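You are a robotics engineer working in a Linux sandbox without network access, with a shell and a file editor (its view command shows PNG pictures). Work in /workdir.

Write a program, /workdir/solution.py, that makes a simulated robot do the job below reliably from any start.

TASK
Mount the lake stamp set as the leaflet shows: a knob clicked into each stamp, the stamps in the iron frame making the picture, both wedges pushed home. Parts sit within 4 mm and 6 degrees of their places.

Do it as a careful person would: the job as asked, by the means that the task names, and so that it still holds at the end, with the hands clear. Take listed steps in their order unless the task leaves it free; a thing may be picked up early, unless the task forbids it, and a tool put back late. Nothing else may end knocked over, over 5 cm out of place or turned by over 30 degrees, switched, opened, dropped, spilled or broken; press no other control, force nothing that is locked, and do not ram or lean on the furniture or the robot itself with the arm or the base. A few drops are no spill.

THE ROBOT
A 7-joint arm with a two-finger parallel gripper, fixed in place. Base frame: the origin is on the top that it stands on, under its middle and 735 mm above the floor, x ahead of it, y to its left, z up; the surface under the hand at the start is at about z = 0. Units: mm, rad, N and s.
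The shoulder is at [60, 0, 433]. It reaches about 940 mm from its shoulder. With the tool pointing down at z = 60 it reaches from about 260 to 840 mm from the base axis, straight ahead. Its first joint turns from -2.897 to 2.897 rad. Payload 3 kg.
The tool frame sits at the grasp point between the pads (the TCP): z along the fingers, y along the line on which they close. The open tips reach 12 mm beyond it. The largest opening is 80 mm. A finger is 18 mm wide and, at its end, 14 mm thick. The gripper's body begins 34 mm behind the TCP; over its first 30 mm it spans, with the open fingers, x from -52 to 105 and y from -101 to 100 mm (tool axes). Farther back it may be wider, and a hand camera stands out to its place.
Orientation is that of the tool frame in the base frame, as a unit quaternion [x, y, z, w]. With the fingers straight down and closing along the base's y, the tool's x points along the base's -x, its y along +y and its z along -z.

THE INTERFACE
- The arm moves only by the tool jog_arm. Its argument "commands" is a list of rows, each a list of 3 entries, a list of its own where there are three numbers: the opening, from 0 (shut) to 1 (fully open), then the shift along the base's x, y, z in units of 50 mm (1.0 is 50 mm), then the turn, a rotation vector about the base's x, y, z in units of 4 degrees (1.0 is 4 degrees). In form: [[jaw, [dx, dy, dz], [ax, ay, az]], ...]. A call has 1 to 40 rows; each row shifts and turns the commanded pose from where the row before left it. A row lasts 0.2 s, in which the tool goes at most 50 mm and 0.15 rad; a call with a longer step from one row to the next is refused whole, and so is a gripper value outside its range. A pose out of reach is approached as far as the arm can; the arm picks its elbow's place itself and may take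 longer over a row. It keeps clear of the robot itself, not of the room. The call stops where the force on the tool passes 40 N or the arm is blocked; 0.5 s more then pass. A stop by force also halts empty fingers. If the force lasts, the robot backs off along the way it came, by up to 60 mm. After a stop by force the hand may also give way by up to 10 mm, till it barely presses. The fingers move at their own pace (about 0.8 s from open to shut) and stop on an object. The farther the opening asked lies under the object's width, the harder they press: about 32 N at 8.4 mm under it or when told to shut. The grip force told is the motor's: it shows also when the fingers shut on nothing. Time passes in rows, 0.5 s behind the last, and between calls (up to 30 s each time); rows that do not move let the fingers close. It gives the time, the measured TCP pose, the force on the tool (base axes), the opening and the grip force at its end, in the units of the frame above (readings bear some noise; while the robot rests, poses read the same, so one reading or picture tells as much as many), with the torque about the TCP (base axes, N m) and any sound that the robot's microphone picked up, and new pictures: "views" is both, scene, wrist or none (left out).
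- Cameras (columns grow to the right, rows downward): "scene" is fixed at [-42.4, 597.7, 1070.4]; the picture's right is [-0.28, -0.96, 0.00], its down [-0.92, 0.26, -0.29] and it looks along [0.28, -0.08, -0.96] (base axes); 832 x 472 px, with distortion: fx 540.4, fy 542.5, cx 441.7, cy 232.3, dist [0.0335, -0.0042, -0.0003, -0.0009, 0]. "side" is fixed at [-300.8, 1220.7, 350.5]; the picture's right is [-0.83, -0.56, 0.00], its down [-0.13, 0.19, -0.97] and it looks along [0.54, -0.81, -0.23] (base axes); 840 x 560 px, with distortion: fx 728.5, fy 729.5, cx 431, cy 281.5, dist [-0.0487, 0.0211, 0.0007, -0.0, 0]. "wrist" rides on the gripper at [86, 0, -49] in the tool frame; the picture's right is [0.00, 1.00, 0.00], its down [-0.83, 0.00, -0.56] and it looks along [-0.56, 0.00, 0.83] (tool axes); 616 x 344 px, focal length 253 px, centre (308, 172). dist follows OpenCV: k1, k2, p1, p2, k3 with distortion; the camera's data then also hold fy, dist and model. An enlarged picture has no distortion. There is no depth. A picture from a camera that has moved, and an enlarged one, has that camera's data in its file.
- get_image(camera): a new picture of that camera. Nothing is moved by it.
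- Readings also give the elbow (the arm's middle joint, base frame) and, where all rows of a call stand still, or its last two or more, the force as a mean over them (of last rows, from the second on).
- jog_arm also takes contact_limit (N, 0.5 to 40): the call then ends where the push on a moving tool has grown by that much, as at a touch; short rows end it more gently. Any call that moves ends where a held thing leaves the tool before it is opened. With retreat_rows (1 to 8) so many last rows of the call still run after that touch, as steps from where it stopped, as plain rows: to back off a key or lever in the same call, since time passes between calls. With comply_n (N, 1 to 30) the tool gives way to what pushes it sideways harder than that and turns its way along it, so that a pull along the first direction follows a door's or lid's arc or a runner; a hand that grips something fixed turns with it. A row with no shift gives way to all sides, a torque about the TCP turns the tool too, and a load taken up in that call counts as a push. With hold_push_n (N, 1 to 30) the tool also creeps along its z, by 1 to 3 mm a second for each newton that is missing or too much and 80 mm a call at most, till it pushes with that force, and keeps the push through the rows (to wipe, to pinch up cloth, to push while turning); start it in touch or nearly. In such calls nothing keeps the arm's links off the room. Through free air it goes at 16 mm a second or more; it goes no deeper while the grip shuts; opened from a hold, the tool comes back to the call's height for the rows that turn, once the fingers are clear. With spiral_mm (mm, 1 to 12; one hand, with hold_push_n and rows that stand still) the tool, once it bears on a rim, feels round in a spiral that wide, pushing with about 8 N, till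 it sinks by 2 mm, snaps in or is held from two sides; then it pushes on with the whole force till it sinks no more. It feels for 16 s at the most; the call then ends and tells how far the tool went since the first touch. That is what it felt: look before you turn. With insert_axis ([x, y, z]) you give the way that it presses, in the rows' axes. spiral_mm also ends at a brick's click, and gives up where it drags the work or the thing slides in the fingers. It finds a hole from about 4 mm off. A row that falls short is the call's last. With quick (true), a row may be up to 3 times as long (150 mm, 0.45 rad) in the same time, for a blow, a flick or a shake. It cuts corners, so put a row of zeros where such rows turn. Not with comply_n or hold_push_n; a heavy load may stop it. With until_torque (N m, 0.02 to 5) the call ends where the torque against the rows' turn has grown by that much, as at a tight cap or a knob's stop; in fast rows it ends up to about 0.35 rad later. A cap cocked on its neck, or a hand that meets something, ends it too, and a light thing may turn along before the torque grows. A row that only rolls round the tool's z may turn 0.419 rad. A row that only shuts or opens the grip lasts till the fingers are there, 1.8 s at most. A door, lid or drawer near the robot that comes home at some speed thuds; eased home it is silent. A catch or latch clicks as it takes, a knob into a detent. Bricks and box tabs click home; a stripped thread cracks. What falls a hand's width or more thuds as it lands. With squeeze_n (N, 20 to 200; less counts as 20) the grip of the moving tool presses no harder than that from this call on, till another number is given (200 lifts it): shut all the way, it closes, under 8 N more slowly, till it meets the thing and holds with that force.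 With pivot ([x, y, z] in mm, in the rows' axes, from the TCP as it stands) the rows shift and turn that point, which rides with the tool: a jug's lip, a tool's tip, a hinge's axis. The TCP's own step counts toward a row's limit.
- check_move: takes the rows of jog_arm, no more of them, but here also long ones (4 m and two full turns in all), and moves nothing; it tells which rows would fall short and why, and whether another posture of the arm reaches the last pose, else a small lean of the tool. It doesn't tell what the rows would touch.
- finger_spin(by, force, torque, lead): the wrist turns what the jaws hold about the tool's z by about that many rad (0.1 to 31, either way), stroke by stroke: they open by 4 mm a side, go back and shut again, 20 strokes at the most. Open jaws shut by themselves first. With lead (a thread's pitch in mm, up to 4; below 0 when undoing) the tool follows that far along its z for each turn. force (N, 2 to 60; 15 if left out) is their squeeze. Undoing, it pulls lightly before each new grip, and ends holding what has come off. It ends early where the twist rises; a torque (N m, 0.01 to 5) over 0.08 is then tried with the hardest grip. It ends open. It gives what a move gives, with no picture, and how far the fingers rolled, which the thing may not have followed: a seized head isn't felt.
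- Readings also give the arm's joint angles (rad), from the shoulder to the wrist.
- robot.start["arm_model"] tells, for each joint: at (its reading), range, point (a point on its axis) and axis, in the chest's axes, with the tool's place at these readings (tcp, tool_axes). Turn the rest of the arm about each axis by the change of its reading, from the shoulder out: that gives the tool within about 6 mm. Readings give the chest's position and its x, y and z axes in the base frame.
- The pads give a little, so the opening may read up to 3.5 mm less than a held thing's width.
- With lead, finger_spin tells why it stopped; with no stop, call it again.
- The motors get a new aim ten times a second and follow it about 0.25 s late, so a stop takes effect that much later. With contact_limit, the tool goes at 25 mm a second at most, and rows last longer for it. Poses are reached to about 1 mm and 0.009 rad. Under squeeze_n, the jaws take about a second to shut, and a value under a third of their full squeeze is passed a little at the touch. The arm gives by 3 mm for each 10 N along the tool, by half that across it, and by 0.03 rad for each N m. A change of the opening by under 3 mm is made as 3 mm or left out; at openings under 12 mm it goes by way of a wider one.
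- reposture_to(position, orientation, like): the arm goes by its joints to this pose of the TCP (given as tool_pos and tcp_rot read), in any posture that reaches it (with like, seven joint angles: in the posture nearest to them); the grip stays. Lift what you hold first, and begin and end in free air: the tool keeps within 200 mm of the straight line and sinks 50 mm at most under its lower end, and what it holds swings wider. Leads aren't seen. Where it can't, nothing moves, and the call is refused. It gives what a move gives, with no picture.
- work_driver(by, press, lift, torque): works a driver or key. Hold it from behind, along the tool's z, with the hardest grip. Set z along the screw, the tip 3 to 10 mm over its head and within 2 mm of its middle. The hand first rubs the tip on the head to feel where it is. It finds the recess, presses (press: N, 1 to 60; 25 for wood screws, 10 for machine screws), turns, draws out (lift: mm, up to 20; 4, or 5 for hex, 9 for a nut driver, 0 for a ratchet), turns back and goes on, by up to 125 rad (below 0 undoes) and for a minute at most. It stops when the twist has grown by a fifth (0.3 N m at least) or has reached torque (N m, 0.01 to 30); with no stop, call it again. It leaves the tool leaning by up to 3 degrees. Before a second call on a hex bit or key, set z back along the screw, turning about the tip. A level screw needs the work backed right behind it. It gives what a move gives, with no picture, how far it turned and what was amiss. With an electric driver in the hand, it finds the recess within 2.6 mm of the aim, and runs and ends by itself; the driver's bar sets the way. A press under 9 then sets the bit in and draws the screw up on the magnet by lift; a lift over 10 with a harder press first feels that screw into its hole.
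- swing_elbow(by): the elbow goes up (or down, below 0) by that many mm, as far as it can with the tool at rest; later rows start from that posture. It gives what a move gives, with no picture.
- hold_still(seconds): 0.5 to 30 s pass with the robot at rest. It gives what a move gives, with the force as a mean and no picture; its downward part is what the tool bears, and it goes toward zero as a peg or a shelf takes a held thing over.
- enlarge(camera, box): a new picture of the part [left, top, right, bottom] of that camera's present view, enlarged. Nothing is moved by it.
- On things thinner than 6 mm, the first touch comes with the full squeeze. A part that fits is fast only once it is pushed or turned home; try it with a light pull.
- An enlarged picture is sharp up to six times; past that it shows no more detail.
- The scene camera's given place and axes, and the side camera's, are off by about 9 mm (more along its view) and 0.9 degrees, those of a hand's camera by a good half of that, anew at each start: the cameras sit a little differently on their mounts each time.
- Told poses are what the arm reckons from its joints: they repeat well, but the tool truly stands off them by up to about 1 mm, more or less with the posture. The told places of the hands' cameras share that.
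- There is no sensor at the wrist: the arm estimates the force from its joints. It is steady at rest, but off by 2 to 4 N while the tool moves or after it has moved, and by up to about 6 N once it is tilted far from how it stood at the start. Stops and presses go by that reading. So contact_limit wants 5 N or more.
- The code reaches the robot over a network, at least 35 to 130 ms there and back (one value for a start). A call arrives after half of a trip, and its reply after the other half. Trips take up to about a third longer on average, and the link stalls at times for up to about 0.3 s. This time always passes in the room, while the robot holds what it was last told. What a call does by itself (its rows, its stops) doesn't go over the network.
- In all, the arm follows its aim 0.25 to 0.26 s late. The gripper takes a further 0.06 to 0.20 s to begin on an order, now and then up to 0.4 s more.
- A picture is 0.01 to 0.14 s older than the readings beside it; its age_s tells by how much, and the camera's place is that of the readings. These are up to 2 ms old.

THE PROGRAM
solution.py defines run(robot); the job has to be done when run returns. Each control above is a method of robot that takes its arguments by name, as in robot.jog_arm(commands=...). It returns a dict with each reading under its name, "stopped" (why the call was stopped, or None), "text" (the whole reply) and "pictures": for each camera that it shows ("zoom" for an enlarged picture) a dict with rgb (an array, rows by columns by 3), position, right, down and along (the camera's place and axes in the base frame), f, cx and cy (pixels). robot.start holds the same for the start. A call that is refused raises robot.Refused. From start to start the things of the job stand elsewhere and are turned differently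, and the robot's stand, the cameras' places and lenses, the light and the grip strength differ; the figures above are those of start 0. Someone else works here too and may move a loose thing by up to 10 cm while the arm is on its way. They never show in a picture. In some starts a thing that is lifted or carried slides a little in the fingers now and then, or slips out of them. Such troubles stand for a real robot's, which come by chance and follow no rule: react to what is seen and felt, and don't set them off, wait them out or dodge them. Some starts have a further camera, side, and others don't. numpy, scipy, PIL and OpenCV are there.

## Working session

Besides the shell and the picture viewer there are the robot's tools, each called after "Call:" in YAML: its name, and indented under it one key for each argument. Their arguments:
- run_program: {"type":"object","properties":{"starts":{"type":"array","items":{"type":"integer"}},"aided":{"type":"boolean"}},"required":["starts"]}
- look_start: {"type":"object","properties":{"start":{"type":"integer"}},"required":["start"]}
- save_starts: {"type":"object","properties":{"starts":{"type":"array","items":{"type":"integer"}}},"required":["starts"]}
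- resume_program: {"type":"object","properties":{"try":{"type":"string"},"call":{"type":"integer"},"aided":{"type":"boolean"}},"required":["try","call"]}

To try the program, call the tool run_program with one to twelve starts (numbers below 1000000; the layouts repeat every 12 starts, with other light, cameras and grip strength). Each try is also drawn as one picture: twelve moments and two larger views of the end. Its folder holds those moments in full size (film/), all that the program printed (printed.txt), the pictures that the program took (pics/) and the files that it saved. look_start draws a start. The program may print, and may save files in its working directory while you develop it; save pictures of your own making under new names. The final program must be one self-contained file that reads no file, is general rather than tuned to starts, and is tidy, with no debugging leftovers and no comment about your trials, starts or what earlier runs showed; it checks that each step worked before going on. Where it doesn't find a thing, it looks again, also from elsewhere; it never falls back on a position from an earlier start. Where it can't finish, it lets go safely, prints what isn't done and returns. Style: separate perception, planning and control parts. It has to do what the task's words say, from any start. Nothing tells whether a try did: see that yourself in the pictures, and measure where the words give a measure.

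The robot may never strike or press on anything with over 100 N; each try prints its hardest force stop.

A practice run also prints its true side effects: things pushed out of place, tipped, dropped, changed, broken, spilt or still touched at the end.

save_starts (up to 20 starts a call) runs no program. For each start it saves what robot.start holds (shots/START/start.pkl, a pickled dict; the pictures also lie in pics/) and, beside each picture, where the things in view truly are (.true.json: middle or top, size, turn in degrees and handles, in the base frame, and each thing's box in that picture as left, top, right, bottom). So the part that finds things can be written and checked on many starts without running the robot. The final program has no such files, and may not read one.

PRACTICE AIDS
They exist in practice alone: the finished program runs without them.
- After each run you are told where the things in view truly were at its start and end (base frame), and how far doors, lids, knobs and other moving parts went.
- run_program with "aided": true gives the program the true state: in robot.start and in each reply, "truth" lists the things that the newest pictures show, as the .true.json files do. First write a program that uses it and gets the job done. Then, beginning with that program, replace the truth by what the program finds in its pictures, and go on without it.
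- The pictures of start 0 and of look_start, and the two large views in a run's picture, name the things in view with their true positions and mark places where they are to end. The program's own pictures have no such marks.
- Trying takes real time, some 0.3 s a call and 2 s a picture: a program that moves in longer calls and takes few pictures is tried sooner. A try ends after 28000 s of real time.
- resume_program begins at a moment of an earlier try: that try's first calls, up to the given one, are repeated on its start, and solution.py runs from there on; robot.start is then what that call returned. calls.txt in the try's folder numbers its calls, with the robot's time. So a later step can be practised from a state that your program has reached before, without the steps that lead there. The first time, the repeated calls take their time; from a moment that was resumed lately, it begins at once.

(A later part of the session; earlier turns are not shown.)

Call:
run_program:
  starts: [36,37,38,39,40,41,42,43,44,45,46,47]
  aided: true

```text
start 36: the program ran to its end; ended at 1819 s after 1027 calls; force stops 0; side effects: none; picture: runs/027_start36/film.png
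truly, at the start (base frame, mm): treetop stamp middle [364.0, 776.0, 15.0], turned 49.0 degrees; cloud stamp middle [166.0, 756.0, 16.0], turned -42.0 degrees; bird stamp middle [185.0, 150.0, 16.0], turned 180.0 degrees; trunk stamp middle [312.0, 258.0, 16.0], turned -32.0 degrees; hillside stamp middle [112.0, 424.0, 13.0], turned -103.0 degrees; peak stamp middle [264.0, 780.0, 14.0], turned -95.0 degrees; ripple stamp middle [270.0, 160.0, 16.0], turned 180.0 degrees; shore stamp middle [80.0, 325.0, 10.0], turned -97.0 degrees; bay stamp middle [274.0, 712.0, 16.0], turned -104.0 degrees; short wedge middle [433.0, 215.0, 39.0], turned -90.0 degrees; long wedge middle [183.0, 430.0, 39.0], turned -90.0 degrees; stamp knob middle [343.0, 605.0, 13.0], turned -81.0 degrees; stamp knob middle [411.0, 492.0, 13.0], turned 18.0 degrees; stamp knob middle [405.0, 645.0, 13.0], turned -1.0 degrees; stamp knob middle [446.0, 434.0, 13.0], turned -146.0 degrees; stamp knob middle [261.0, 646.0, 13.0], turned -157.0 degrees
truly, at the end (base frame, mm): treetop stamp middle [349.0, 483.0, 21.0], turned -90.0 degrees; cloud stamp middle [349.0, 429.0, 21.0], turned -90.0 degrees; bird stamp middle [349.0, 382.0, 21.0], turned -90.0 degrees; trunk stamp middle [308.0, 490.0, 21.0], turned -89.0 degrees; hillside stamp middle [307.0, 429.0, 21.0], turned -90.0 degrees; peak stamp middle [307.0, 374.0, 21.0], turned -90.0 degrees; ripple stamp middle [269.0, 494.0, 21.0], turned -90.0 degrees; shore stamp middle [268.0, 437.0, 21.0], turned -90.0 degrees; bay stamp middle [269.0, 379.0, 21.0], turned -89.0 degrees; short wedge middle [310.0, 350.0, 44.0], turned 180.0 degrees; long wedge middle [248.0, 431.0, 44.0], turned -89.0 degrees; stamp knob middle [349.0, 382.0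, 42.0], turned 165.0 degrees; stamp knob middle [269.0, 494.0, 42.0], turned -90.0 degrees; stamp knob middle [269.0, 379.0, 42.0], turned 76.0 degrees; stamp knob middle [308.0, 490.0, 42.0], turned -103.0 degrees; stamp knob middle [349.0, 429.0, 42.0], turned -15.0 degrees
1027 The stamp set is mounted.

start 37: the program ran to its end; ended at 1943 s after 1095 calls; force stops 0; side effects: none; picture: runs/027_start37/film.png
truly, at the start (base frame, mm): treetop stamp middle [430.0, 483.0, 16.0], turned 144.0 degrees; cloud stamp middle [124.0, 682.0, 13.0], turned -172.0 degrees; bird stamp middle [185.0, 150.0, 16.0], turned -180.0 degrees; trunk stamp middle [296.0, 241.0, 16.0], turned 150.0 degrees; hillside stamp middle [136.0, 590.0, 16.0], turned -101.0 degrees; peak stamp middle [325.0, 654.0, 16.0], turned 78.0 degrees; ripple stamp middle [270.0, 160.0, 16.0], turned -180.0 degrees; shore stamp middle [144.0, 272.0, 16.0], turned 93.0 degrees; bay stamp middle [348.0, 573.0, 16.0], turned 29.0 degrees; short wedge middle [433.0, 215.0, 39.0], turned -90.0 degrees; long wedge middle [183.0, 430.0, 39.0], turned -90.0 degrees; stamp knob middle [395.0, 690.0, 13.0], turned -60.0 degrees; stamp knob middle [314.0, 704.0, 13.0], turned -146.0 degrees; stamp knob middle [276.0, 569.0, 13.0], turned 18.0 degrees; stamp knob middle [353.0, 771.0, 12.0], turned 3.0 degrees; stamp knob middle [402.0, 626.0, 13.0], turned 120.0 degrees
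truly, at the end (base frame, mm): treetop stamp middle [347.0, 484.0, 21.0], turned -90.0 degrees; cloud stamp middle [348.0, 431.0, 21.0], turned -90.0 degrees; bird stamp middle [348.0, 381.0, 21.0], turned -90.0 degrees; trunk stamp middle [307.0, 491.0, 21.0], turned -90.0 degrees; hillside stamp middle [307.0, 429.0, 21.0], turned -90.0 degrees; peak stamp middle [307.0, 374.0, 21.0], turned -90.0 degrees; ripple stamp middle [269.0, 493.0, 21.0], turned -90.0 degrees; shore stamp middle [269.0, 438.0, 21.0], turned -90.0 degrees; bay stamp middle [269.0, 379.0, 21.0], turned -90.0 degrees; short wedge middle [310.0, 350.0, 44.0], turned 0.0 degrees; long wedge middle [249.0, 431.0, 44.0], turned -90.0 degrees; stamp knob middle [307.0, 429.0, 42.0], turned -105.0 degrees; stamp knob middle [307.0, 491.0, 42.0], turned -165.0 degrees; stamp knob middle [347.0, 484.0, 42.0], turned -45.0 degrees; stamp knob middle [307.0, 374.0, 42.0], turned -15.0 degrees; stamp knob middle [269.0, 379.0, 42.0], turned -121.0 degrees
428 trunk stamp: the trunk stamp is not where it was
832 ripple knob: the part has slipped out of the fingers
1095 The stamp set is mounted.

start 38: the program ran to its end; ended at 1969 s after 1095 calls; force stops 0; side effects: none; picture: runs/027_start38/film.png
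truly, at the start (base frame, mm): treetop stamp middle [333.0, 681.0, 15.0], turned 132.0 degrees; cloud stamp middle [244.0, 600.0, 16.0], turned 6.0 degrees; bird stamp middle [185.0, 50.0, 16.0], turned -180.0 degrees; trunk stamp middle [268.0, 145.0, 16.0], turned -126.0 degrees; hillside stamp middle [119.0, 484.0, 14.0], turned 52.0 degrees; peak stamp middle [339.0, 537.0, 16.0], turned 119.0 degrees; ripple stamp middle [270.0, 60.0, 16.0], turned -180.0 degrees; shore stamp middle [186.0, 200.0, 16.0], turned 174.0 degrees; bay stamp middle [261.0, 529.0, 16.0], turned 15.0 degrees; short wedge middle [433.0, 115.0, 39.0], turned -90.0 degrees; long wedge middle [183.0, 330.0, 39.0], turned -90.0 degrees; stamp knob middle [312.0, 612.0, 13.0], turned 45.0 degrees; stamp knob middle [456.0, 630.0, 13.0], turned 134.0 degrees; stamp knob middle [434.0, 302.0, 13.0], turned 45.0 degrees; stamp knob middle [455.0, 521.0, 13.0], turned 141.0 degrees; stamp knob middle [365.0, 603.0, 13.0], turned 136.0 degrees
truly, at the end (base frame, mm): treetop stamp middle [349.0, 382.0, 21.0], turned -90.0 degrees; cloud stamp middle [349.0, 330.0, 21.0], turned -90.0 degrees; bird stamp middle [348.0, 283.0, 21.0], turned -90.0 degrees; trunk stamp middle [308.0, 390.0, 21.0], turned -89.0 degrees; hillside stamp middle [307.0, 329.0, 21.0], turned -90.0 degrees; peak stamp middle [308.0, 274.0, 21.0], turned -90.0 degrees; ripple stamp middle [268.0, 393.0, 21.0], turned -90.0 degrees; shore stamp middle [268.0, 336.0, 21.0], turned -90.0 degrees; bay stamp middle [268.0, 278.0, 21.0], turned -90.0 degrees; short wedge middle [310.0, 250.0, 44.0], turned -180.0 degrees; long wedge middle [248.0, 330.0, 44.0], turned -90.0 degrees; stamp knob middle [349.0, 330.0, 42.0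], turned -1.0 degrees; stamp knob middle [268.0, 336.0, 42.0], turned 8.0 degrees; stamp knob middle [308.0, 390.0, 42.0], turned 136.0 degrees; stamp knob middle [268.0, 393.0, 42.0], turned -121.0 degrees; stamp knob middle [348.0, 283.0, 42.0], turned -105.0 degrees
419 hillside stamp: the part has slipped out of the fingers
665 ripple stamp: the part has slipped out of the fingers
839 shore knob: the part has slipped out of the fingers
997 short wedge: the short wedge has met something over the frame
1095 The stamp set is mounted.

start 39: the program ran to its end; ended at 2371 s after 1286 calls; force stops 0; side effects: none; picture: runs/027_start39/film.png
truly, at the start (base frame, mm): treetop stamp middle [294.0, 716.0, 16.0], turned -8.0 degrees; cloud stamp middle [174.0, 775.0, 15.0], turned -12.0 degrees; bird stamp middle [185.0, 150.0, 16.0], turned -180.0 degrees; trunk stamp middle [270.0, 260.0, 16.0], turned -82.0 degrees; hillside stamp middle [118.0, 453.0, 13.0], turned 83.0 degrees; peak stamp middle [265.0, 615.0, 16.0], turned -176.0 degrees; ripple stamp middle [270.0, 160.0, 16.0], turned -180.0 degrees; shore stamp middle [46.0, 247.0, 10.0], turned 73.0 degrees; bay stamp middle [435.0, 481.0, 16.0], turned -103.0 degrees; short wedge middle [433.0, 215.0, 39.0], turned -90.0 degrees; long wedge middle [183.0, 430.0, 39.0], turned -90.0 degrees; stamp knob middle [456.0, 581.0, 13.0], turned -47.0 degrees; stamp knob middle [361.0, 747.0, 13.0], turned 161.0 degrees; stamp knob middle [342.0, 549.0, 13.0], turned 10.0 degrees; stamp knob middle [401.0, 640.0, 13.0], turned -62.0 degrees; stamp knob middle [342.0, 595.0, 13.0], turned -168.0 degrees
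truly, at the end (base frame, mm): treetop stamp middle [349.0, 484.0, 21.0], turned -90.0 degrees; cloud stamp middle [350.0, 431.0, 21.0], turned -90.0 degrees; bird stamp middle [349.0, 383.0, 21.0], turned -89.0 degrees; trunk stamp middle [308.0, 490.0, 21.0], turned -90.0 degrees; hillside stamp middle [307.0, 429.0, 21.0], turned -90.0 degrees; peak stamp middle [308.0, 375.0, 21.0], turned -89.0 degrees; ripple stamp middle [270.0, 494.0, 21.0], turned -90.0 degrees; shore stamp middle [268.0, 437.0, 21.0], turned -90.0 degrees; bay stamp middle [268.0, 379.0, 21.0], turned -90.0 degrees; short wedge middle [309.0, 351.0, 44.0], turned -180.0 degrees; long wedge middle [248.0, 432.0, 44.0], turned -90.0 degrees; stamp knob middle [308.0, 375.0, 42.0], turned -88.0 degrees; stamp knob middle [349.0, 484.0, 42.0], turned -148.0 degrees; stamp knob middle [349.0, 383.0, 42.0], turned -14.0 degrees; stamp knob middle [270.0, 494.0, 42.0], turned -124.0 degrees; stamp knob middle [308.0, 490.0, 42.0], turned -106.0 degrees
751 shore stamp: the part has slipped out of the fingers
815 shore stamp: the part has slipped out of the fingers
989 shore knob: the part has slipped out of the fingers
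1143 short wedge: the part has slipped out of the fingers
1169 short wedge: the part has slipped out of the fingers
1286 The stamp set is mounted.

start 40: the program ran to its end; ended at 1899 s after 1029 calls; force stops 0; side effects: none; picture: runs/027_start40/film.png
truly, at the start (base frame, mm): treetop stamp middle [215.0, 755.0, 16.0], turned -90.0 degrees; cloud stamp middle [69.0, 761.0, 13.0], turned 123.0 degrees; bird stamp middle [152.0, 279.0, 16.0], turned -16.0 degrees; trunk stamp middle [389.0, 147.0, 16.0], turned -103.0 degrees; hillside stamp middle [155.0, 634.0, 16.0], turned -86.0 degrees; peak stamp middle [300.0, 691.0, 16.0], turned 12.0 degrees; ripple stamp middle [220.0, 210.0, 16.0], turned -180.0 degrees; shore stamp middle [71.0, 298.0, 14.0], turned -54.0 degrees; bay stamp middle [275.0, 791.0, 16.0], turned -71.0 degrees; short wedge middle [383.0, 265.0, 39.0], turned -90.0 degrees; long wedge middle [133.0, 480.0, 39.0], turned -90.0 degrees; stamp knob middle [236.0, 692.0, 13.0], turned -100.0 degrees; stamp knob middle [261.0, 597.0, 13.0], turned 18.0 degrees; stamp knob middle [346.0, 752.0, 13.0], turned -85.0 degrees; stamp knob middle [365.0, 532.0, 13.0], turned -68.0 degrees; stamp knob middle [351.0, 708.0, 13.0], turned -49.0 degrees
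truly, at the end (base frame, mm): treetop stamp middle [300.0, 533.0, 21.0], turned -89.0 degrees; cloud stamp middle [301.0, 480.0, 21.0], turned -90.0 degrees; bird stamp middle [301.0, 432.0, 21.0], turned -90.0 degrees; trunk stamp middle [259.0, 541.0, 21.0], turned -89.0 degrees; hillside stamp middle [259.0, 479.0, 21.0], turned -90.0 degrees; peak stamp middle [260.0, 425.0, 21.0], turned -90.0 degrees; ripple stamp middle [220.0, 544.0, 21.0], turned -90.0 degrees; shore stamp middle [220.0, 487.0, 21.0], turned -90.0 degrees; bay stamp middle [220.0, 430.0, 21.0], turned -90.0 degrees; short wedge middle [263.0, 401.0, 44.0], turned 180.0 degrees; long wedge middle [199.0, 482.0, 44.0], turned -90.0 degrees; stamp knob middle [301.0, 432.0, 42.0], turned -14.0 degrees; stamp knob middle [300.0, 533.0, 42.0], turned -104.0 degrees; stamp knob middle [220.0, 430.0, 42.0], turned -165.0 degrees; stamp knob middle [259.0, 541.0, 42.0], turned -43.0 degrees; stamp knob middle [220.0, 487.0, 42.0], turned 15.0 degrees
830 shore knob: the part has slipped out of the fingers
1029 The stamp set is mounted.

start 41: the program ran to its end; ended at 1929 s after 1001 calls; force stops 0; side effects: none; picture: runs/027_start41/film.png
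truly, at the start (base frame, mm): treetop stamp middle [686.0, 311.0, 16.0], turned -135.0 degrees; cloud stamp middle [736.0, 486.0, 10.0], turned 138.0 degrees; bird stamp middle [345.0, -10.0, 16.0], turned -163.0 degrees; trunk stamp middle [369.0, -267.0, 13.0], turned -44.0 degrees; hillside stamp middle [574.0, 262.0, 16.0], turned -128.0 degrees; peak stamp middle [697.0, 138.0, 16.0], turned 121.0 degrees; ripple stamp middle [304.0, -78.0, 16.0], turned 135.0 degrees; shore stamp middle [291.0, 87.0, 16.0], turned -31.0 degrees; bay stamp middle [775.0, 288.0, 16.0], turned -172.0 degrees; short wedge middle [458.0, -154.0, 39.0], turned -135.0 degrees; long wedge middle [433.0, 175.0, 39.0], turned -135.0 degrees; stamp knob middle [650.0, 177.0, 13.0], turned -96.0 degrees; stamp knob middle [723.0, 76.0, 13.0], turned 90.0 degrees; stamp knob middle [614.0, 33.0, 13.0], turned -155.0 degrees; stamp knob middle [640.0, 76.0, 13.0], turned -164.0 degrees; stamp knob middle [560.0, -40.0, 13.0], turned 74.0 degrees
truly, at the end (base frame, mm): treetop stamp middle [588.0, 95.0, 21.0], turned -135.0 degrees; cloud stamp middle [550.0, 58.0, 21.0], turned -135.0 degrees; bird stamp middle [518.0, 24.0, 21.0], turned -135.0 degrees; trunk stamp middle [564.0, 129.0, 21.0], turned -136.0 degrees; hillside stamp middle [520.0, 86.0, 21.0], turned -135.0 degrees; peak stamp middle [482.0, 47.0, 21.0], turned -135.0 degrees; ripple stamp middle [539.0, 159.0, 21.0], turned -136.0 degrees; shore stamp middle [499.0, 120.0, 21.0], turned -136.0 degrees; bay stamp middle [458.0, 80.0, 21.0], turned -136.0 degrees; short wedge middle [467.0, 28.0, 44.0], turned 135.0 degrees; long wedge middle [480.0, 129.0, 44.0], turned -135.0 degrees; stamp knob middle [550.0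, 58.0, 42.0], turned 14.0 degrees; stamp knob middle [499.0, 120.0, 42.0], turned -137.0 degrees; stamp knob middle [588.0, 95.0, 42.0], turned 45.0 degrees; stamp knob middle [518.0, 24.0, 42.0], turned -151.0 degrees; stamp knob middle [539.0, 159.0, 42.0], turned -135.0 degrees
869 bay knob: the part has slipped out of the fingers
1001 The stamp set is mounted.

start 42: the program ran to its end; ended at 1707 s after 937 calls; force stops 0; side effects: none; picture: runs/027_start42/film.png
truly, at the start (base frame, mm): treetop stamp middle [743.0, 341.0, 16.0], turned -134.0 degrees; cloud stamp middle [586.0, 356.0, 16.0], turned -64.0 degrees; bird stamp middle [237.0, -25.0, 16.0], turned 135.0 degrees; trunk stamp middle [413.0, -35.0, 16.0], turned 45.0 degrees; hillside stamp middle [349.0, 233.0, 10.0], turned -62.0 degrees; peak stamp middle [778.0, 286.0, 16.0], turned 125.0 degrees; ripple stamp middle [304.0, -78.0, 16.0], turned 135.0 degrees; shore stamp middle [296.0, 57.0, 16.0], turned 172.0 degrees; bay stamp middle [660.0, 184.0, 16.0], turned 151.0 degrees; short wedge middle [458.0, -154.0, 39.0], turned -135.0 degrees; long wedge middle [433.0, 175.0, 39.0], turned -135.0 degrees; stamp knob middle [644.0, 265.0, 13.0], turned 151.0 degrees; stamp knob middle [728.0, 232.0, 13.0], turned -141.0 degrees; stamp knob middle [628.0, 60.0, 13.0], turned 164.0 degrees; stamp knob middle [520.0, -56.0, 13.0], turned -5.0 degrees; stamp knob middle [606.0, -19.0, 13.0], turned -66.0 degrees
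truly, at the end (base frame, mm): treetop stamp middle [589.0, 94.0, 21.0], turned -135.0 degrees; cloud stamp middle [552.0, 58.0, 21.0], turned -135.0 degrees; bird stamp middle [518.0, 24.0, 21.0], turned -135.0 degrees; trunk stamp middle [564.0, 129.0, 21.0], turned -135.0 degrees; hillside stamp middle [522.0, 84.0, 21.0], turned -135.0 degrees; peak stamp middle [481.0, 48.0, 21.0], turned -135.0 degrees; ripple stamp middle [538.0, 159.0, 21.0], turned -135.0 degrees; shore stamp middle [499.0, 119.0, 21.0], turned -135.0 degrees; bay stamp middle [458.0, 79.0, 21.0], turned -135.0 degrees; short wedge middle [466.0, 29.0, 44.0], turned -45.0 degrees; long wedge middle [480.0, 130.0, 44.0], turned -135.0 degrees; stamp knob middle [518.0, 24.0, 42.0], turned 150.0 degrees; stamp knob middle [589.0, 94.0, 42.0], turned 165.0 degrees; stamp knob middle [552.0, 58.0, 42.0], turned -150.0 degrees; stamp knob middle [481.0, 48.0, 42.0], turned 61.0 degrees; stamp knob middle [458.0, 79.0, 42.0], turned -165.0 degrees
937 The stamp set is mounted.

start 43: the program ran to its end; ended at 1856 s after 1035 calls; force stops 0; side effects: none; picture: runs/027_start43/film.png
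truly, at the start (base frame, mm): treetop stamp middle [265.0, 705.0, 16.0], turned -90.0 degrees; cloud stamp middle [24.0, 724.0, 10.0], turned -156.0 degrees; bird stamp middle [185.0, 150.0, 16.0], turned -180.0 degrees; trunk stamp middle [296.0, 290.0, 16.0], turned -170.0 degrees; hillside stamp middle [52.0, 535.0, 10.0], turned -139.0 degrees; peak stamp middle [336.0, 679.0, 16.0], turned -109.0 degrees; ripple stamp middle [270.0, 160.0, 16.0], turned -180.0 degrees; shore stamp middle [161.0, 294.0, 16.0], turned 29.0 degrees; bay stamp middle [434.0, 499.0, 16.0], turned -97.0 degrees; short wedge middle [433.0, 215.0, 39.0], turned -90.0 degrees; long wedge middle [183.0, 430.0, 39.0], turned -90.0 degrees; stamp knob middle [267.0, 596.0, 13.0], turned -83.0 degrees; stamp knob middle [400.0, 582.0, 13.0], turned -80.0 degrees; stamp knob middle [398.0, 549.0, 14.0], turned 8.0 degrees; stamp knob middle [308.0, 574.0, 13.0], turned -107.0 degrees; stamp knob middle [343.0, 777.0, 11.0], turned 128.0 degrees
truly, at the end (base frame, mm): treetop stamp middle [348.0, 484.0, 21.0], turned -90.0 degrees; cloud stamp middle [349.0, 431.0, 21.0], turned -90.0 degrees; bird stamp middle [348.0, 383.0, 21.0], turned -89.0 degrees; trunk stamp middle [307.0, 490.0, 21.0], turned -90.0 degrees; hillside stamp middle [307.0, 429.0, 21.0], turned -90.0 degrees; peak stamp middle [307.0, 373.0, 21.0], turned -90.0 degrees; ripple stamp middle [269.0, 492.0, 21.0], turned -90.0 degrees; shore stamp middle [269.0, 436.0, 21.0], turned -90.0 degrees; bay stamp middle [269.0, 378.0, 21.0], turned -90.0 degrees; short wedge middle [311.0, 350.0, 44.0], turned 180.0 degrees; long wedge middle [248.0, 430.0, 44.0], turned -90.0 degrees; stamp knob middle [349.0, 431.0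, 42.0], turned -89.0 degrees; stamp knob middle [269.0, 378.0, 42.0], turned -15.0 degrees; stamp knob middle [269.0, 436.0, 42.0], turned 20.0 degrees; stamp knob middle [348.0, 484.0, 42.0], turned -91.0 degrees; stamp knob middle [348.0, 383.0, 42.0], turned 95.0 degrees
1035 The stamp set is mounted.

start 44: the program ran to its end; ended at 2232 s after 1127 calls; force stops 0; side effects: none; picture: runs/027_start44/film.png
truly, at the start (base frame, mm): treetop stamp middle [646.0, 253.0, 16.0], turned -18.0 degrees; cloud stamp middle [533.0, 432.0, 10.0], turned -24.0 degrees; bird stamp middle [237.0, -25.0, 16.0], turned 135.0 degrees; trunk stamp middle [375.0, -7.0, 16.0], turned -127.0 degrees; hillside stamp middle [346.0, 267.0, 10.0], turned 176.0 degrees; peak stamp middle [808.0, 275.0, 16.0], turned 38.0 degrees; ripple stamp middle [198.0, 85.0, 10.0], turned -129.0 degrees; shore stamp middle [334.0, 63.0, 16.0], turned -86.0 degrees; bay stamp middle [740.0, 259.0, 16.0], turned -124.0 degrees; short wedge middle [458.0, -154.0, 39.0], turned -135.0 degrees; long wedge middle [433.0, 175.0, 39.0], turned -135.0 degrees; stamp knob middle [705.0, 177.0, 13.0], turned 71.0 degrees; stamp knob middle [662.0, 166.0, 13.0], turned 9.0 degrees; stamp knob middle [534.0, -39.0, 13.0], turned -39.0 degrees; stamp knob middle [580.0, 203.0, 13.0], turned -56.0 degrees; stamp knob middle [850.0, 112.0, 8.0], turned 132.0 degrees
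truly, at the end (base frame, mm): treetop stamp middle [588.0, 95.0, 21.0], turned -135.0 degrees; cloud stamp middle [550.0, 59.0, 21.0], turned -135.0 degrees; bird stamp middle [517.0, 23.0, 21.0], turned -135.0 degrees; trunk stamp middle [565.0, 129.0, 21.0], turned -135.0 degrees; hillside stamp middle [520.0, 86.0, 21.0], turned -136.0 degrees; peak stamp middle [481.0, 47.0, 21.0], turned -135.0 degrees; ripple stamp middle [540.0, 158.0, 21.0], turned -135.0 degrees; shore stamp middle [498.0, 119.0, 21.0], turned -135.0 degrees; bay stamp middle [457.0, 78.0, 21.0], turned -135.0 degrees; short wedge middle [467.0, 29.0, 44.0], turned -45.0 degrees; long wedge middle [480.0, 130.0, 44.0], turned -135.0 degrees; stamp knob middle [517.0, 23.0, 42.0], turned 107.0 degrees; stamp knob middle [550.0, 59.0, 42.0], turned -120.0 degrees; stamp knob middle [498.0, 119.0, 42.0], turned 90.0 degrees; stamp knob middle [588.0, 95.0, 42.0], turned -121.0 degrees; stamp knob middle [457.0, 78.0, 42.0], turned -104.0 degrees
233 cloud stamp: the fingers have missed the cloud stamp
440 bird knob: the part has slipped out of the fingers
709 peak knob: the part has slipped out of the fingers
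1127 The stamp set is mounted.

start 45: the program ran to its end; ended at 548 s after 568 calls; force stops 0; side effects: none; picture: runs/027_start45/film.png
truly, at the start (base frame, mm): treetop stamp middle [215.0, 705.0, 16.0], turned -90.0 degrees; cloud stamp middle [98.0, 735.0, 16.0], turned 87.0 degrees; bird stamp middle [116.0, 232.0, 16.0], turned 4.0 degrees; trunk stamp middle [220.0, 260.0, 16.0], turned -82.0 degrees; hillside stamp middle [38.0, 507.0, 10.0], turned -32.0 degrees; peak stamp middle [331.0, 702.0, 16.0], turned -175.0 degrees; ripple stamp middle [220.0, 160.0, 16.0], turned -180.0 degrees; shore stamp middle [77.0, 323.0, 14.0], turned -74.0 degrees; bay stamp middle [298.0, 611.0, 16.0], turned -38.0 degrees; short wedge middle [383.0, 215.0, 39.0], turned -90.0 degrees; long wedge middle [133.0, 430.0, 39.0], turned -90.0 degrees; stamp knob middle [218.0, 558.0, 13.0], turned -114.0 degrees; stamp knob middle [317.0, 789.0, 8.0], turned 85.0 degrees; stamp knob middle [352.0, 386.0, 13.0], turned -110.0 degrees; stamp knob middle [375.0, 504.0, 13.0], turned -5.0 degrees; stamp knob middle [423.0, 668.0, 11.0], turned -32.0 degrees
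truly, at the end (base frame, mm): treetop stamp middle [215.0, 705.0, 16.0], turned -90.0 degrees; cloud stamp middle [98.0, 735.0, 16.0], turned 87.0 degrees; bird stamp middle [116.0, 232.0, 16.0], turned 4.0 degrees; trunk stamp middle [220.0, 260.0, 16.0], turned -82.0 degrees; hillside stamp middle [38.0, 507.0, 10.0], turned -32.0 degrees; peak stamp middle [331.0, 702.0, 16.0], turned -175.0 degrees; ripple stamp middle [220.0, 160.0, 16.0], turned -180.0 degrees; shore stamp middle [77.0, 323.0, 14.0], turned -74.0 degrees; bay stamp middle [298.0, 611.0, 16.0], turned -38.0 degrees; short wedge middle [383.0, 215.0, 39.0], turned -90.0 degrees; long wedge middle [133.0, 430.0, 39.0], turned -90.0 degrees; stamp knob middle [218.0, 558.0, 13.0], turned -114.0 degrees; stamp knob middle [317.0, 789.0, 8.0], turned 85.0 degrees; stamp knob middle [352.0, 386.0, 13.0], turned -110.0 degrees; stamp knob middle [375.0, 504.0, 13.0], turned -5.0 degrees; stamp knob middle [423.0, 668.0, 11.0], turned -32.0 degrees
488 treetop stamp: the arm finds no way there
504 treetop stamp: the camera cannot be brought there
520 treetop stamp: the camera cannot be brought there
536 treetop stamp: the camera cannot be brought there
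552 treetop stamp: the camera cannot be brought there
568 treetop stamp: the camera cannot be brought there

start 46: the program ran to its end; ended at 2344 s after 1237 calls; force stops 0; side effects: none; picture: runs/027_start46/film.png
truly, at the start (base frame, mm): treetop stamp middle [760.0, 300.0, 16.0], turned -62.0 degrees; cloud stamp middle [656.0, 442.0, 15.0], turned 146.0 degrees; bird stamp middle [237.0, -25.0, 16.0], turned 135.0 degrees; trunk stamp middle [373.0, -23.0, 16.0], turned 72.0 degrees; hillside stamp middle [368.0, 204.0, 14.0], turned -177.0 degrees; peak stamp middle [647.0, 33.0, 16.0], turned 48.0 degrees; ripple stamp middle [304.0, -78.0, 16.0], turned 135.0 degrees; shore stamp middle [258.0, 179.0, 10.0], turned 98.0 degrees; bay stamp middle [624.0, 197.0, 16.0], turned 102.0 degrees; short wedge middle [458.0, -154.0, 39.0], turned -135.0 degrees; long wedge middle [433.0, 175.0, 39.0], turned -135.0 degrees; stamp knob middle [615.0, -6.0, 13.0], turned -50.0 degrees; stamp knob middle [729.0, 177.0, 13.0], turned 95.0 degrees; stamp knob middle [687.0, 207.0, 13.0], turned -168.0 degrees; stamp knob middle [663.0, 130.0, 13.0], turned 41.0 degrees; stamp knob middle [670.0, 290.0, 13.0], turned 95.0 degrees
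truly, at the end (base frame, mm): treetop stamp middle [589.0, 95.0, 21.0], turned -135.0 degrees; cloud stamp middle [551.0, 57.0, 21.0], turned -135.0 degrees; bird stamp middle [517.0, 23.0, 21.0], turned -135.0 degrees; trunk stamp middle [563.0, 130.0, 21.0], turned -136.0 degrees; hillside stamp middle [522.0, 84.0, 21.0], turned -135.0 degrees; peak stamp middle [483.0, 46.0, 21.0], turned -135.0 degrees; ripple stamp middle [538.0, 159.0, 21.0], turned -135.0 degrees; shore stamp middle [499.0, 120.0, 21.0], turned -135.0 degrees; bay stamp middle [457.0, 78.0, 21.0], turned -135.0 degrees; short wedge middle [467.0, 29.0, 44.0], turned 135.0 degrees; long wedge middle [480.0, 129.0, 44.0], turned -135.0 degrees; stamp knob middle [538.0, 159.0, 42.0], turned 18.0 degrees; stamp knob middle [563.0, 130.0, 42.0], turned -45.0 degrees; stamp knob middle [589.0, 95.0, 42.0], turned 135.0 degrees; stamp knob middle [522.0, 84.0, 42.0], turned 44.0 degrees; stamp knob middle [551.0, 57.0, 42.0], turned 165.0 degrees
219 cloud stamp: the part has slipped out of the fingers
1237 The stamp set is mounted.

start 47: the program ran to its end; ended at 1784 s after 960 calls; force stops 0; side effects: none; picture: runs/027_start47/film.png
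truly, at the start (base frame, mm): treetop stamp middle [702.0, 327.0, 16.0], turned -156.0 degrees; cloud stamp middle [602.0, 413.0, 15.0], turned 131.0 degrees; bird stamp middle [237.0, -25.0, 16.0], turned 135.0 degrees; trunk stamp middle [378.0, -33.0, 16.0], turned -179.0 degrees; hillside stamp middle [346.0, 186.0, 13.0], turned 60.0 degrees; peak stamp middle [743.0, 221.0, 16.0], turned -25.0 degrees; ripple stamp middle [304.0, -78.0, 16.0], turned 135.0 degrees; shore stamp middle [276.0, 73.0, 16.0], turned 49.0 degrees; bay stamp middle [615.0, 11.0, 16.0], turned 81.0 degrees; short wedge middle [458.0, -154.0, 39.0], turned -135.0 degrees; long wedge middle [433.0, 175.0, 39.0], turned -135.0 degrees; stamp knob middle [636.0, 200.0, 13.0], turned -48.0 degrees; stamp knob middle [719.0, 272.0, 13.0], turned -151.0 degrees; stamp knob middle [761.0, 304.0, 13.0], turned 134.0 degrees; stamp knob middle [687.0, 163.0, 13.0], turned -56.0 degrees; stamp knob middle [543.0, -28.0, 13.0], turned -153.0 degrees
truly, at the end (base frame, mm): treetop stamp middle [588.0, 96.0, 21.0], turned -134.0 degrees; cloud stamp middle [551.0, 58.0, 21.0], turned -135.0 degrees; bird stamp middle [517.0, 24.0, 21.0], turned -135.0 degrees; trunk stamp middle [563.0, 130.0, 21.0], turned -135.0 degrees; hillside stamp middle [519.0, 86.0, 21.0], turned -135.0 degrees; peak stamp middle [481.0, 47.0, 21.0], turned -135.0 degrees; ripple stamp middle [538.0, 160.0, 21.0], turned -135.0 degrees; shore stamp middle [499.0, 120.0, 21.0], turned -135.0 degrees; bay stamp middle [458.0, 79.0, 21.0], turned -135.0 degrees; short wedge middle [466.0, 29.0, 44.0], turned 135.0 degrees; long wedge middle [480.0, 129.0, 44.0], turned -135.0 degrees; stamp knob middle [551.0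, 58.0, 42.0], turned -166.0 degrees; stamp knob middle [481.0, 47.0, 42.0], turned 135.0 degrees; stamp knob middle [563.0, 130.0, 42.0], turned 75.0 degrees; stamp knob middle [517.0, 24.0, 42.0], turned 0.0 degrees; stamp knob middle [519.0, 86.0, 42.0], turned 120.0 degrees
960 The stamp set is mounted.
```

```bash
cd /workdir && cat src/40_arm* src/42_routes* && tail -n 90 runs/027_start45/notes.txt | cut -c1-200 | head -70; grep -n . runs/027_start45/calls.txt | sed -n '60,130p' | cut -c1-200
```

```text
# ======================================================================================
# Planning: the robot's shape and reach
# ======================================================================================

FULL_OPENING, FINGER_TIP = 80.0, 12.0
CAMERA = shift(86, 0, -49) @ turn(y=-34.3) @ turn(z=90)
HAND = np.array([box((-22, -103, -60), (22, 103, -34)),
                 box((-33, -108, -110), (33, 108, -60)),
                 box((-50, -50, -250), (50, 50, -110)),
                 box((-54, -20, -86), (-20, 20, -43)),
                 box((30, -22, -104), (95, 22, -76)),
                 CAMERA @ box((-22, -11, -36), (22, 17, -6))])
FINGER = np.array([box((-9, 0, -6), (9, 14.4, FINGER_TIP)),
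                   box((-10.5, 0, -20), (10.5, 21, -6)),
                   box((-11, 0, -34), (11, 27, -20))])
WRIST = box((-60, -60, -60), (60, 60, 60))
ROBOT_STAND = np.array([box((-200, -131, 58), (149, 219, 101)),
                        box((-200, -131, 0), (149, 150, 58)),
                        box((-40, -85, 0), (138, 85, 520)),
                        box((-215, 130, 0), (-105, 240, 1200))])


def finger_boxes(opening):
    """Both fingers, in the tool's axes."""
    finger = shift(y=opening / 2) @ FINGER
    return np.concatenate([finger, turn(z=180) @ finger])


class Chain:
    """The arm's kinematics. Joints and poses come in stacks."""

    REST = np.array([0, 0.3, 0, 2.0, 0, 0.84, 0])
    PULL = np.array([0, 0, 0.3, 0, 0.1, 0, 0])
    STRETCHED = 0.6

    def __init__(self, start):
        model = start["arm_model"]
        chest, tool = shift(*start["chest position"]), shift(*model["tcp"])
        chest[:3, :3] = np.transpose(start["chest axes"])
        tool[:3, :3] = Rotation.from_matrix(np.transpose(model["tool_axes"])).as_matrix()
        self.tool, self.at = chest @ tool, np.array(model["at"])
        self.points = place(chest, model["point"])
        self.axes = unit(np.array(model["axis"]) @ chest[:3, :3].T)
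        self.low, self.high = (np.array(model["range"]) + (0.08, -0.08)).T
        self.low[3] = self.STRETCHED

    def forward(self, joints):
        """The tool's poses, and each joint's point and axis."""
        link, points, axes = np.tile(np.eye(4), (len(joints), 1, 1)), [], []
        for point, axis, angle in zip(self.points, self.axes, (joints - self.at).T):
            points.append(place(link, point))
            axes.append(link[:, :3, :3] @ axis)
            step = np.tile(np.eye(4), (len(joints), 1, 1))
            step[:, :3, :3] = Rotation.from_rotvec(angle[:, None] * axis).as_matrix()
            step[:, :3, 3] = point - step[:, :3, :3] @ point
            link = link @ step
        return link @ self.tool, np.stack(points, 1), np.stack(axes, 1)

    def first_guess(self, poses):
        joints = np.tile(self.REST, (len(poses), 1))
        joints[:, 0] = np.radians(heading(place(poses, (0, 0, -200)) - self.points[0]))
        spin = joints[:, 0] - np.radians(heading(poses[:, :3, 1]) - 90)
        middle = (self.low[6] + self.high[6]) / 2
        joints[:, 6] = middle + np.radians(wrapped(np.degrees(spin - middle)))
        return joints

    def solve(self, poses, joints=None):
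        """Joints that reach these poses with the elbow high, and their strain (inf: too far)."""
        joints = self.first_guess(poses) if joints is None else joints
        for step in range(30):
            joints = np.clip(joints, self.low, self.high)
            tools, points, axes = self.forward(joints)
            miss = np.hstack([(origin(poses) - origin(tools)) / 300,
                              np.radians(turn_between(tools, poses))])
            if step == 29:
                break
            rates = np.concatenate([np.cross(axes, origin(tools)[:, None] - points) / 300, axes], 2)
            pull = -joints * self.PULL * (step < 18)
            downhill = (rates @ miss[..., None])[..., 0]
            held = (joints <= self.low) & (downhill < 0) | (joints >= self.high) & (downhill > 0)
            rates[held] = 0
            across = np.swapaxes(rates, 1, 2)
            wanted = miss[..., None] - across @ pull[..., None]
            change = pull + (rates @ np.linalg.solve(across @ rates + 2e-3 * np.eye(6), wanted))[..., 0]
            joints = joints + change / np.maximum(1, np.abs(change).max(1, keepdims=True) / 0.5)
        return joints, np.where(length(miss) < 0.004, self.strain(joints), np.inf)

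    def strain(self, joints):
        """How awkward a posture is: near a joint's limit, or with the arm twisted."""
        room = np.minimum(joints - self.low, self.high - joints)
        return (np.maximum(0, 1 - room / 0.35) ** 2).sum(1) + joints[:, 2] ** 2 + 0.3 * joints[:, 4] ** 2

    def wrist_boxes(self, joints):
        boxes = np.tile(WRIST, (len(joints), 1, 1, 1))
        boxes[:, 0, :3, 3] = self.forward(joints)[1][:, 5]
        return boxes


# ======================================================================================
# Planning: routes and viewpoints
# ======================================================================================

LOOSE_LAYER = slab(0, 0, 4000, 4000, 36)  # no route goes as low as the parts that lie about


def between(start, end, shares):
    """Poses on the straight way from one pose to another."""
    step, twist = origin(end) - origin(start), turn_between(start, end)
    poses = np.array([turn(*twist * share) @ start for share in shares])
    poses[:, :3, 3] = origin(start) + np.outer(shares, step)
    return poses


def subdivided(poses, stride=12.0, swing=5.0):
    fine = [poses[:1]]
    for start, end in zip(poses, poses[1:]):
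        count = max(length(origin(end) - origin(start)) / stride, length(turn_between(start, end)) / swing)
        fine.append(between(start, end, np.linspace(0, 1, int(count) + 2)[1:]))
    return np.concatenate(fine)


def at_least(poses, height):
    raised = np.array(poses)
    raised[..., 2, 3] = np.maximum(raised[..., 2, 3], height)
    return raised


def is_clear(route, body, obstacles, margin=12):
    """Whether a body keeps a distance along a route, or at least as much as at its ends."""
    room = clearance(subdivided(route)[:, None] @ body, np.concatenate([obstacles, [LOOSE_LAYER]]), 30.0)
    return room.min() >= min(margin, room[0], room[-1]) - 1


def routes(chain, start, joints, goal, body, obstacles):
    """Clear routes for the tool, the shortest first."""
    if length(origin(goal) - origin(start)) < 150 and length(turn_between(start, goal)) < 30:
        if is_clear(np.array([start, goal]), body, obstacles):
            yield [goal]
    end = chain.solve(goal[None])[0][0]
    count = max(np.abs(end - joints).max() / 0.125, length(origin(goal) - origin(start)) / 35)
    swing = chain.forward(np.linspace(joints, end, min(int(count), 28) + 2))[0]
    swing[0], swing[-1] = start, goal
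    swing[:, 2, 3] = np.linspace(start[2, 3], goal[2, 3], len(swing))
    for height, margin in ((0, 25), (90, 25), (105, 25), (125, 25), (145, 12), (200, 12), (270, 12), (350, 12), (0, 12)):
        route = np.array([start, *at_least(swing, height), goal])
        if is_clear(route, body, obstacles, margin):
            yield list(route[1:])


def looking_at(target, distance, yaw, pitch):
    """The tool's pose in which the hand camera looks at a point."""
    tool = turn(z=yaw) @ DOWN @ turn(y=pitch)
    return moved(tool, target - place(tool @ CAMERA, (0, 0, distance)))


def easiest(chain, poses, costs, joints, body, obstacles):
    """These poses by rising effort, without those that are out of reach or too tight."""
    ends, strain = chain.solve(poses)
    room = np.minimum(clearance(poses[:, None] @ body, obstacles),
                      clearance(chain.wrist_boxes(ends), obstacles))
    effort = np.where(room < 15, np.inf, costs + 1.5 * strain + 0.15 * np.abs(ends - joints).max(1))
    return poses[np.argsort(effort)[:np.isfinite(effort).sum()]]
 466  490.0   SETBACK in overview the camera cannot be brought there
 466  490.0 overview  
 467  491.2 draw_out
 470  491.2 raise_elbow
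 471  492.4 change_posture 
 472  493.6 draw_out
 475  493.6 raise_elbow
 476  494.9 change_posture 
 477  496.2 draw_out
 480  496.2 raise_elbow
 481  497.5 change_posture 
 482  498.6   SETBACK in overview the camera cannot be brought there
 482  498.6 scene 1
 482  498.6 grip treetop cost 0.8 open 49.0 tilt 0
 483  500.6 draw_out
 486  500.6 raise_elbow
 487  501.9 change_posture 
 488  503.1   SETBACK in grip the arm finds no way there
 488  503.1 PRINT treetop stamp: the arm finds no way there
 488  503.1 ===== treetop stamp
 488  503.1 scene 2
 488  503.1 review_frame
 489  504.7 draw_out
 492  504.7 raise_elbow
 493  506.2 change_posture 
 494  507.4 draw_out
 497  507.4 raise_elbow
 498  508.7 change_posture 
 499  509.9 draw_out
 502  509.9 raise_elbow
 503  511.2 change_posture 
 504  512.4   SETBACK in review_frame the camera cannot be brought there
 504  512.4 PRINT treetop stamp: the camera cannot be brought there
 504  512.4 ===== treetop stamp
 504  512.4 scene 3
 504  512.4 review_frame
 505  513.6 draw_out
 508  513.6 raise_elbow
 509  515.0 change_posture 
 510  516.2 draw_out
 513  516.2 raise_elbow
 514  517.6 change_posture 
 515  518.8 draw_out
 518  518.8 raise_elbow
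 519  520.1 change_posture 
 520  521.3   SETBACK in review_frame the camera cannot be brought there
 520  521.3 PRINT treetop stamp: the camera cannot be brought there
 520  521.3 ===== treetop stamp
 520  521.3 scene 4
 520  521.3 review_frame
 521  522.5 draw_out
 524  522.5 raise_elbow
 525  524.0 change_posture 
 526  525.2 draw_out
 529  525.2 raise_elbow
 530  526.5 change_posture 
 531  527.6 draw_out
 534  527.6 raise_elbow
 535  528.9 change_posture 
 536  530.1   SETBACK in review_frame the camera cannot be brought there
 536  530.1 PRINT treetop stamp: the camera cannot be brought there
 536  530.1 ===== treetop stamp
 536  530.1 scene 5
 536  530.1 review_frame
 537  531.5 draw_out
 540  531.5 raise_elbow
 541  532.8 change_posture 
 542  534.0 draw_out
 545  534.0 raise_elbow
 546  535.3 change_posture 
60:60 82.1 s jog_arm
61:61 82.3 s check_move
62:62 86.0 s jog_arm
63:63 86.1 s get_image
64:64 88.7 s jog_arm
65:65 88.9 s check_move
66:66 93.9 s jog_arm
67:67 93.9 s get_image
68:68 96.3 s jog_arm
69:69 96.5 s check_move
70:70 102.0 s jog_arm
71:71 102.1 s get_image
72:72 104.9 s jog_arm
73:73 105.1 s check_move
74:74 112.4 s jog_arm
75:75 112.5 s get_image
76:76 114.8 s check_move
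77:77 117.1 s jog_arm
78:78 117.2 s enlarge
79:79 117.5 s check_move
80:80 123.2 s jog_arm
81:81 123.3 s enlarge
82:82 124.1 s check_move
83:83 129.4 s jog_arm
84:84 129.5 s enlarge
85:85 129.8 s check_move
86:86 136.6 s jog_arm
87:87 136.6 s enlarge
88:88 137.3 s check_move
89:89 141.3 s jog_arm
90:90 141.3 s enlarge
91:91 141.6 s check_move
92:92 147.9 s jog_arm
93:93 148.0 s enlarge
94:94 148.6 s check_move
95:95 152.2 s jog_arm
96:96 152.2 s enlarge
97:97 152.5 s check_move
98:98 158.8 s jog_arm
99:99 158.9 s enlarge
100:100 159.5 s check_move
101:101 163.4 s jog_arm
102:102 163.5 s enlarge
103:103 163.8 s check_move
104:104 168.1 s jog_arm
105:105 168.2 s enlarge
106:106 168.7 s check_move
107:107 172.5 s jog_arm
108:108 172.5 s enlarge
109:109 172.8 s check_move
110:110 177.6 s jog_arm
111:111 177.6 s enlarge
112:112 178.2 s check_move
113:113 180.9 s jog_arm
114:114 181.0 s enlarge
115:115 181.2 s check_move
116:116 188.8 s jog_arm
117:117 188.8 s enlarge
118:118 189.4 s check_move
119:119 193.8 s jog_arm
120:120 193.8 s enlarge
121:121 194.1 s check_move
122:122 200.5 s jog_arm
123:123 200.5 s enlarge
124:124 201.2 s check_move
125:125 205.1 s jog_arm
126:126 205.2 s enlarge
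127:127 205.4 s check_move
128:128 213.4 s jog_arm
129:129 213.5 s enlarge
130:130 214.0 s check_move
```

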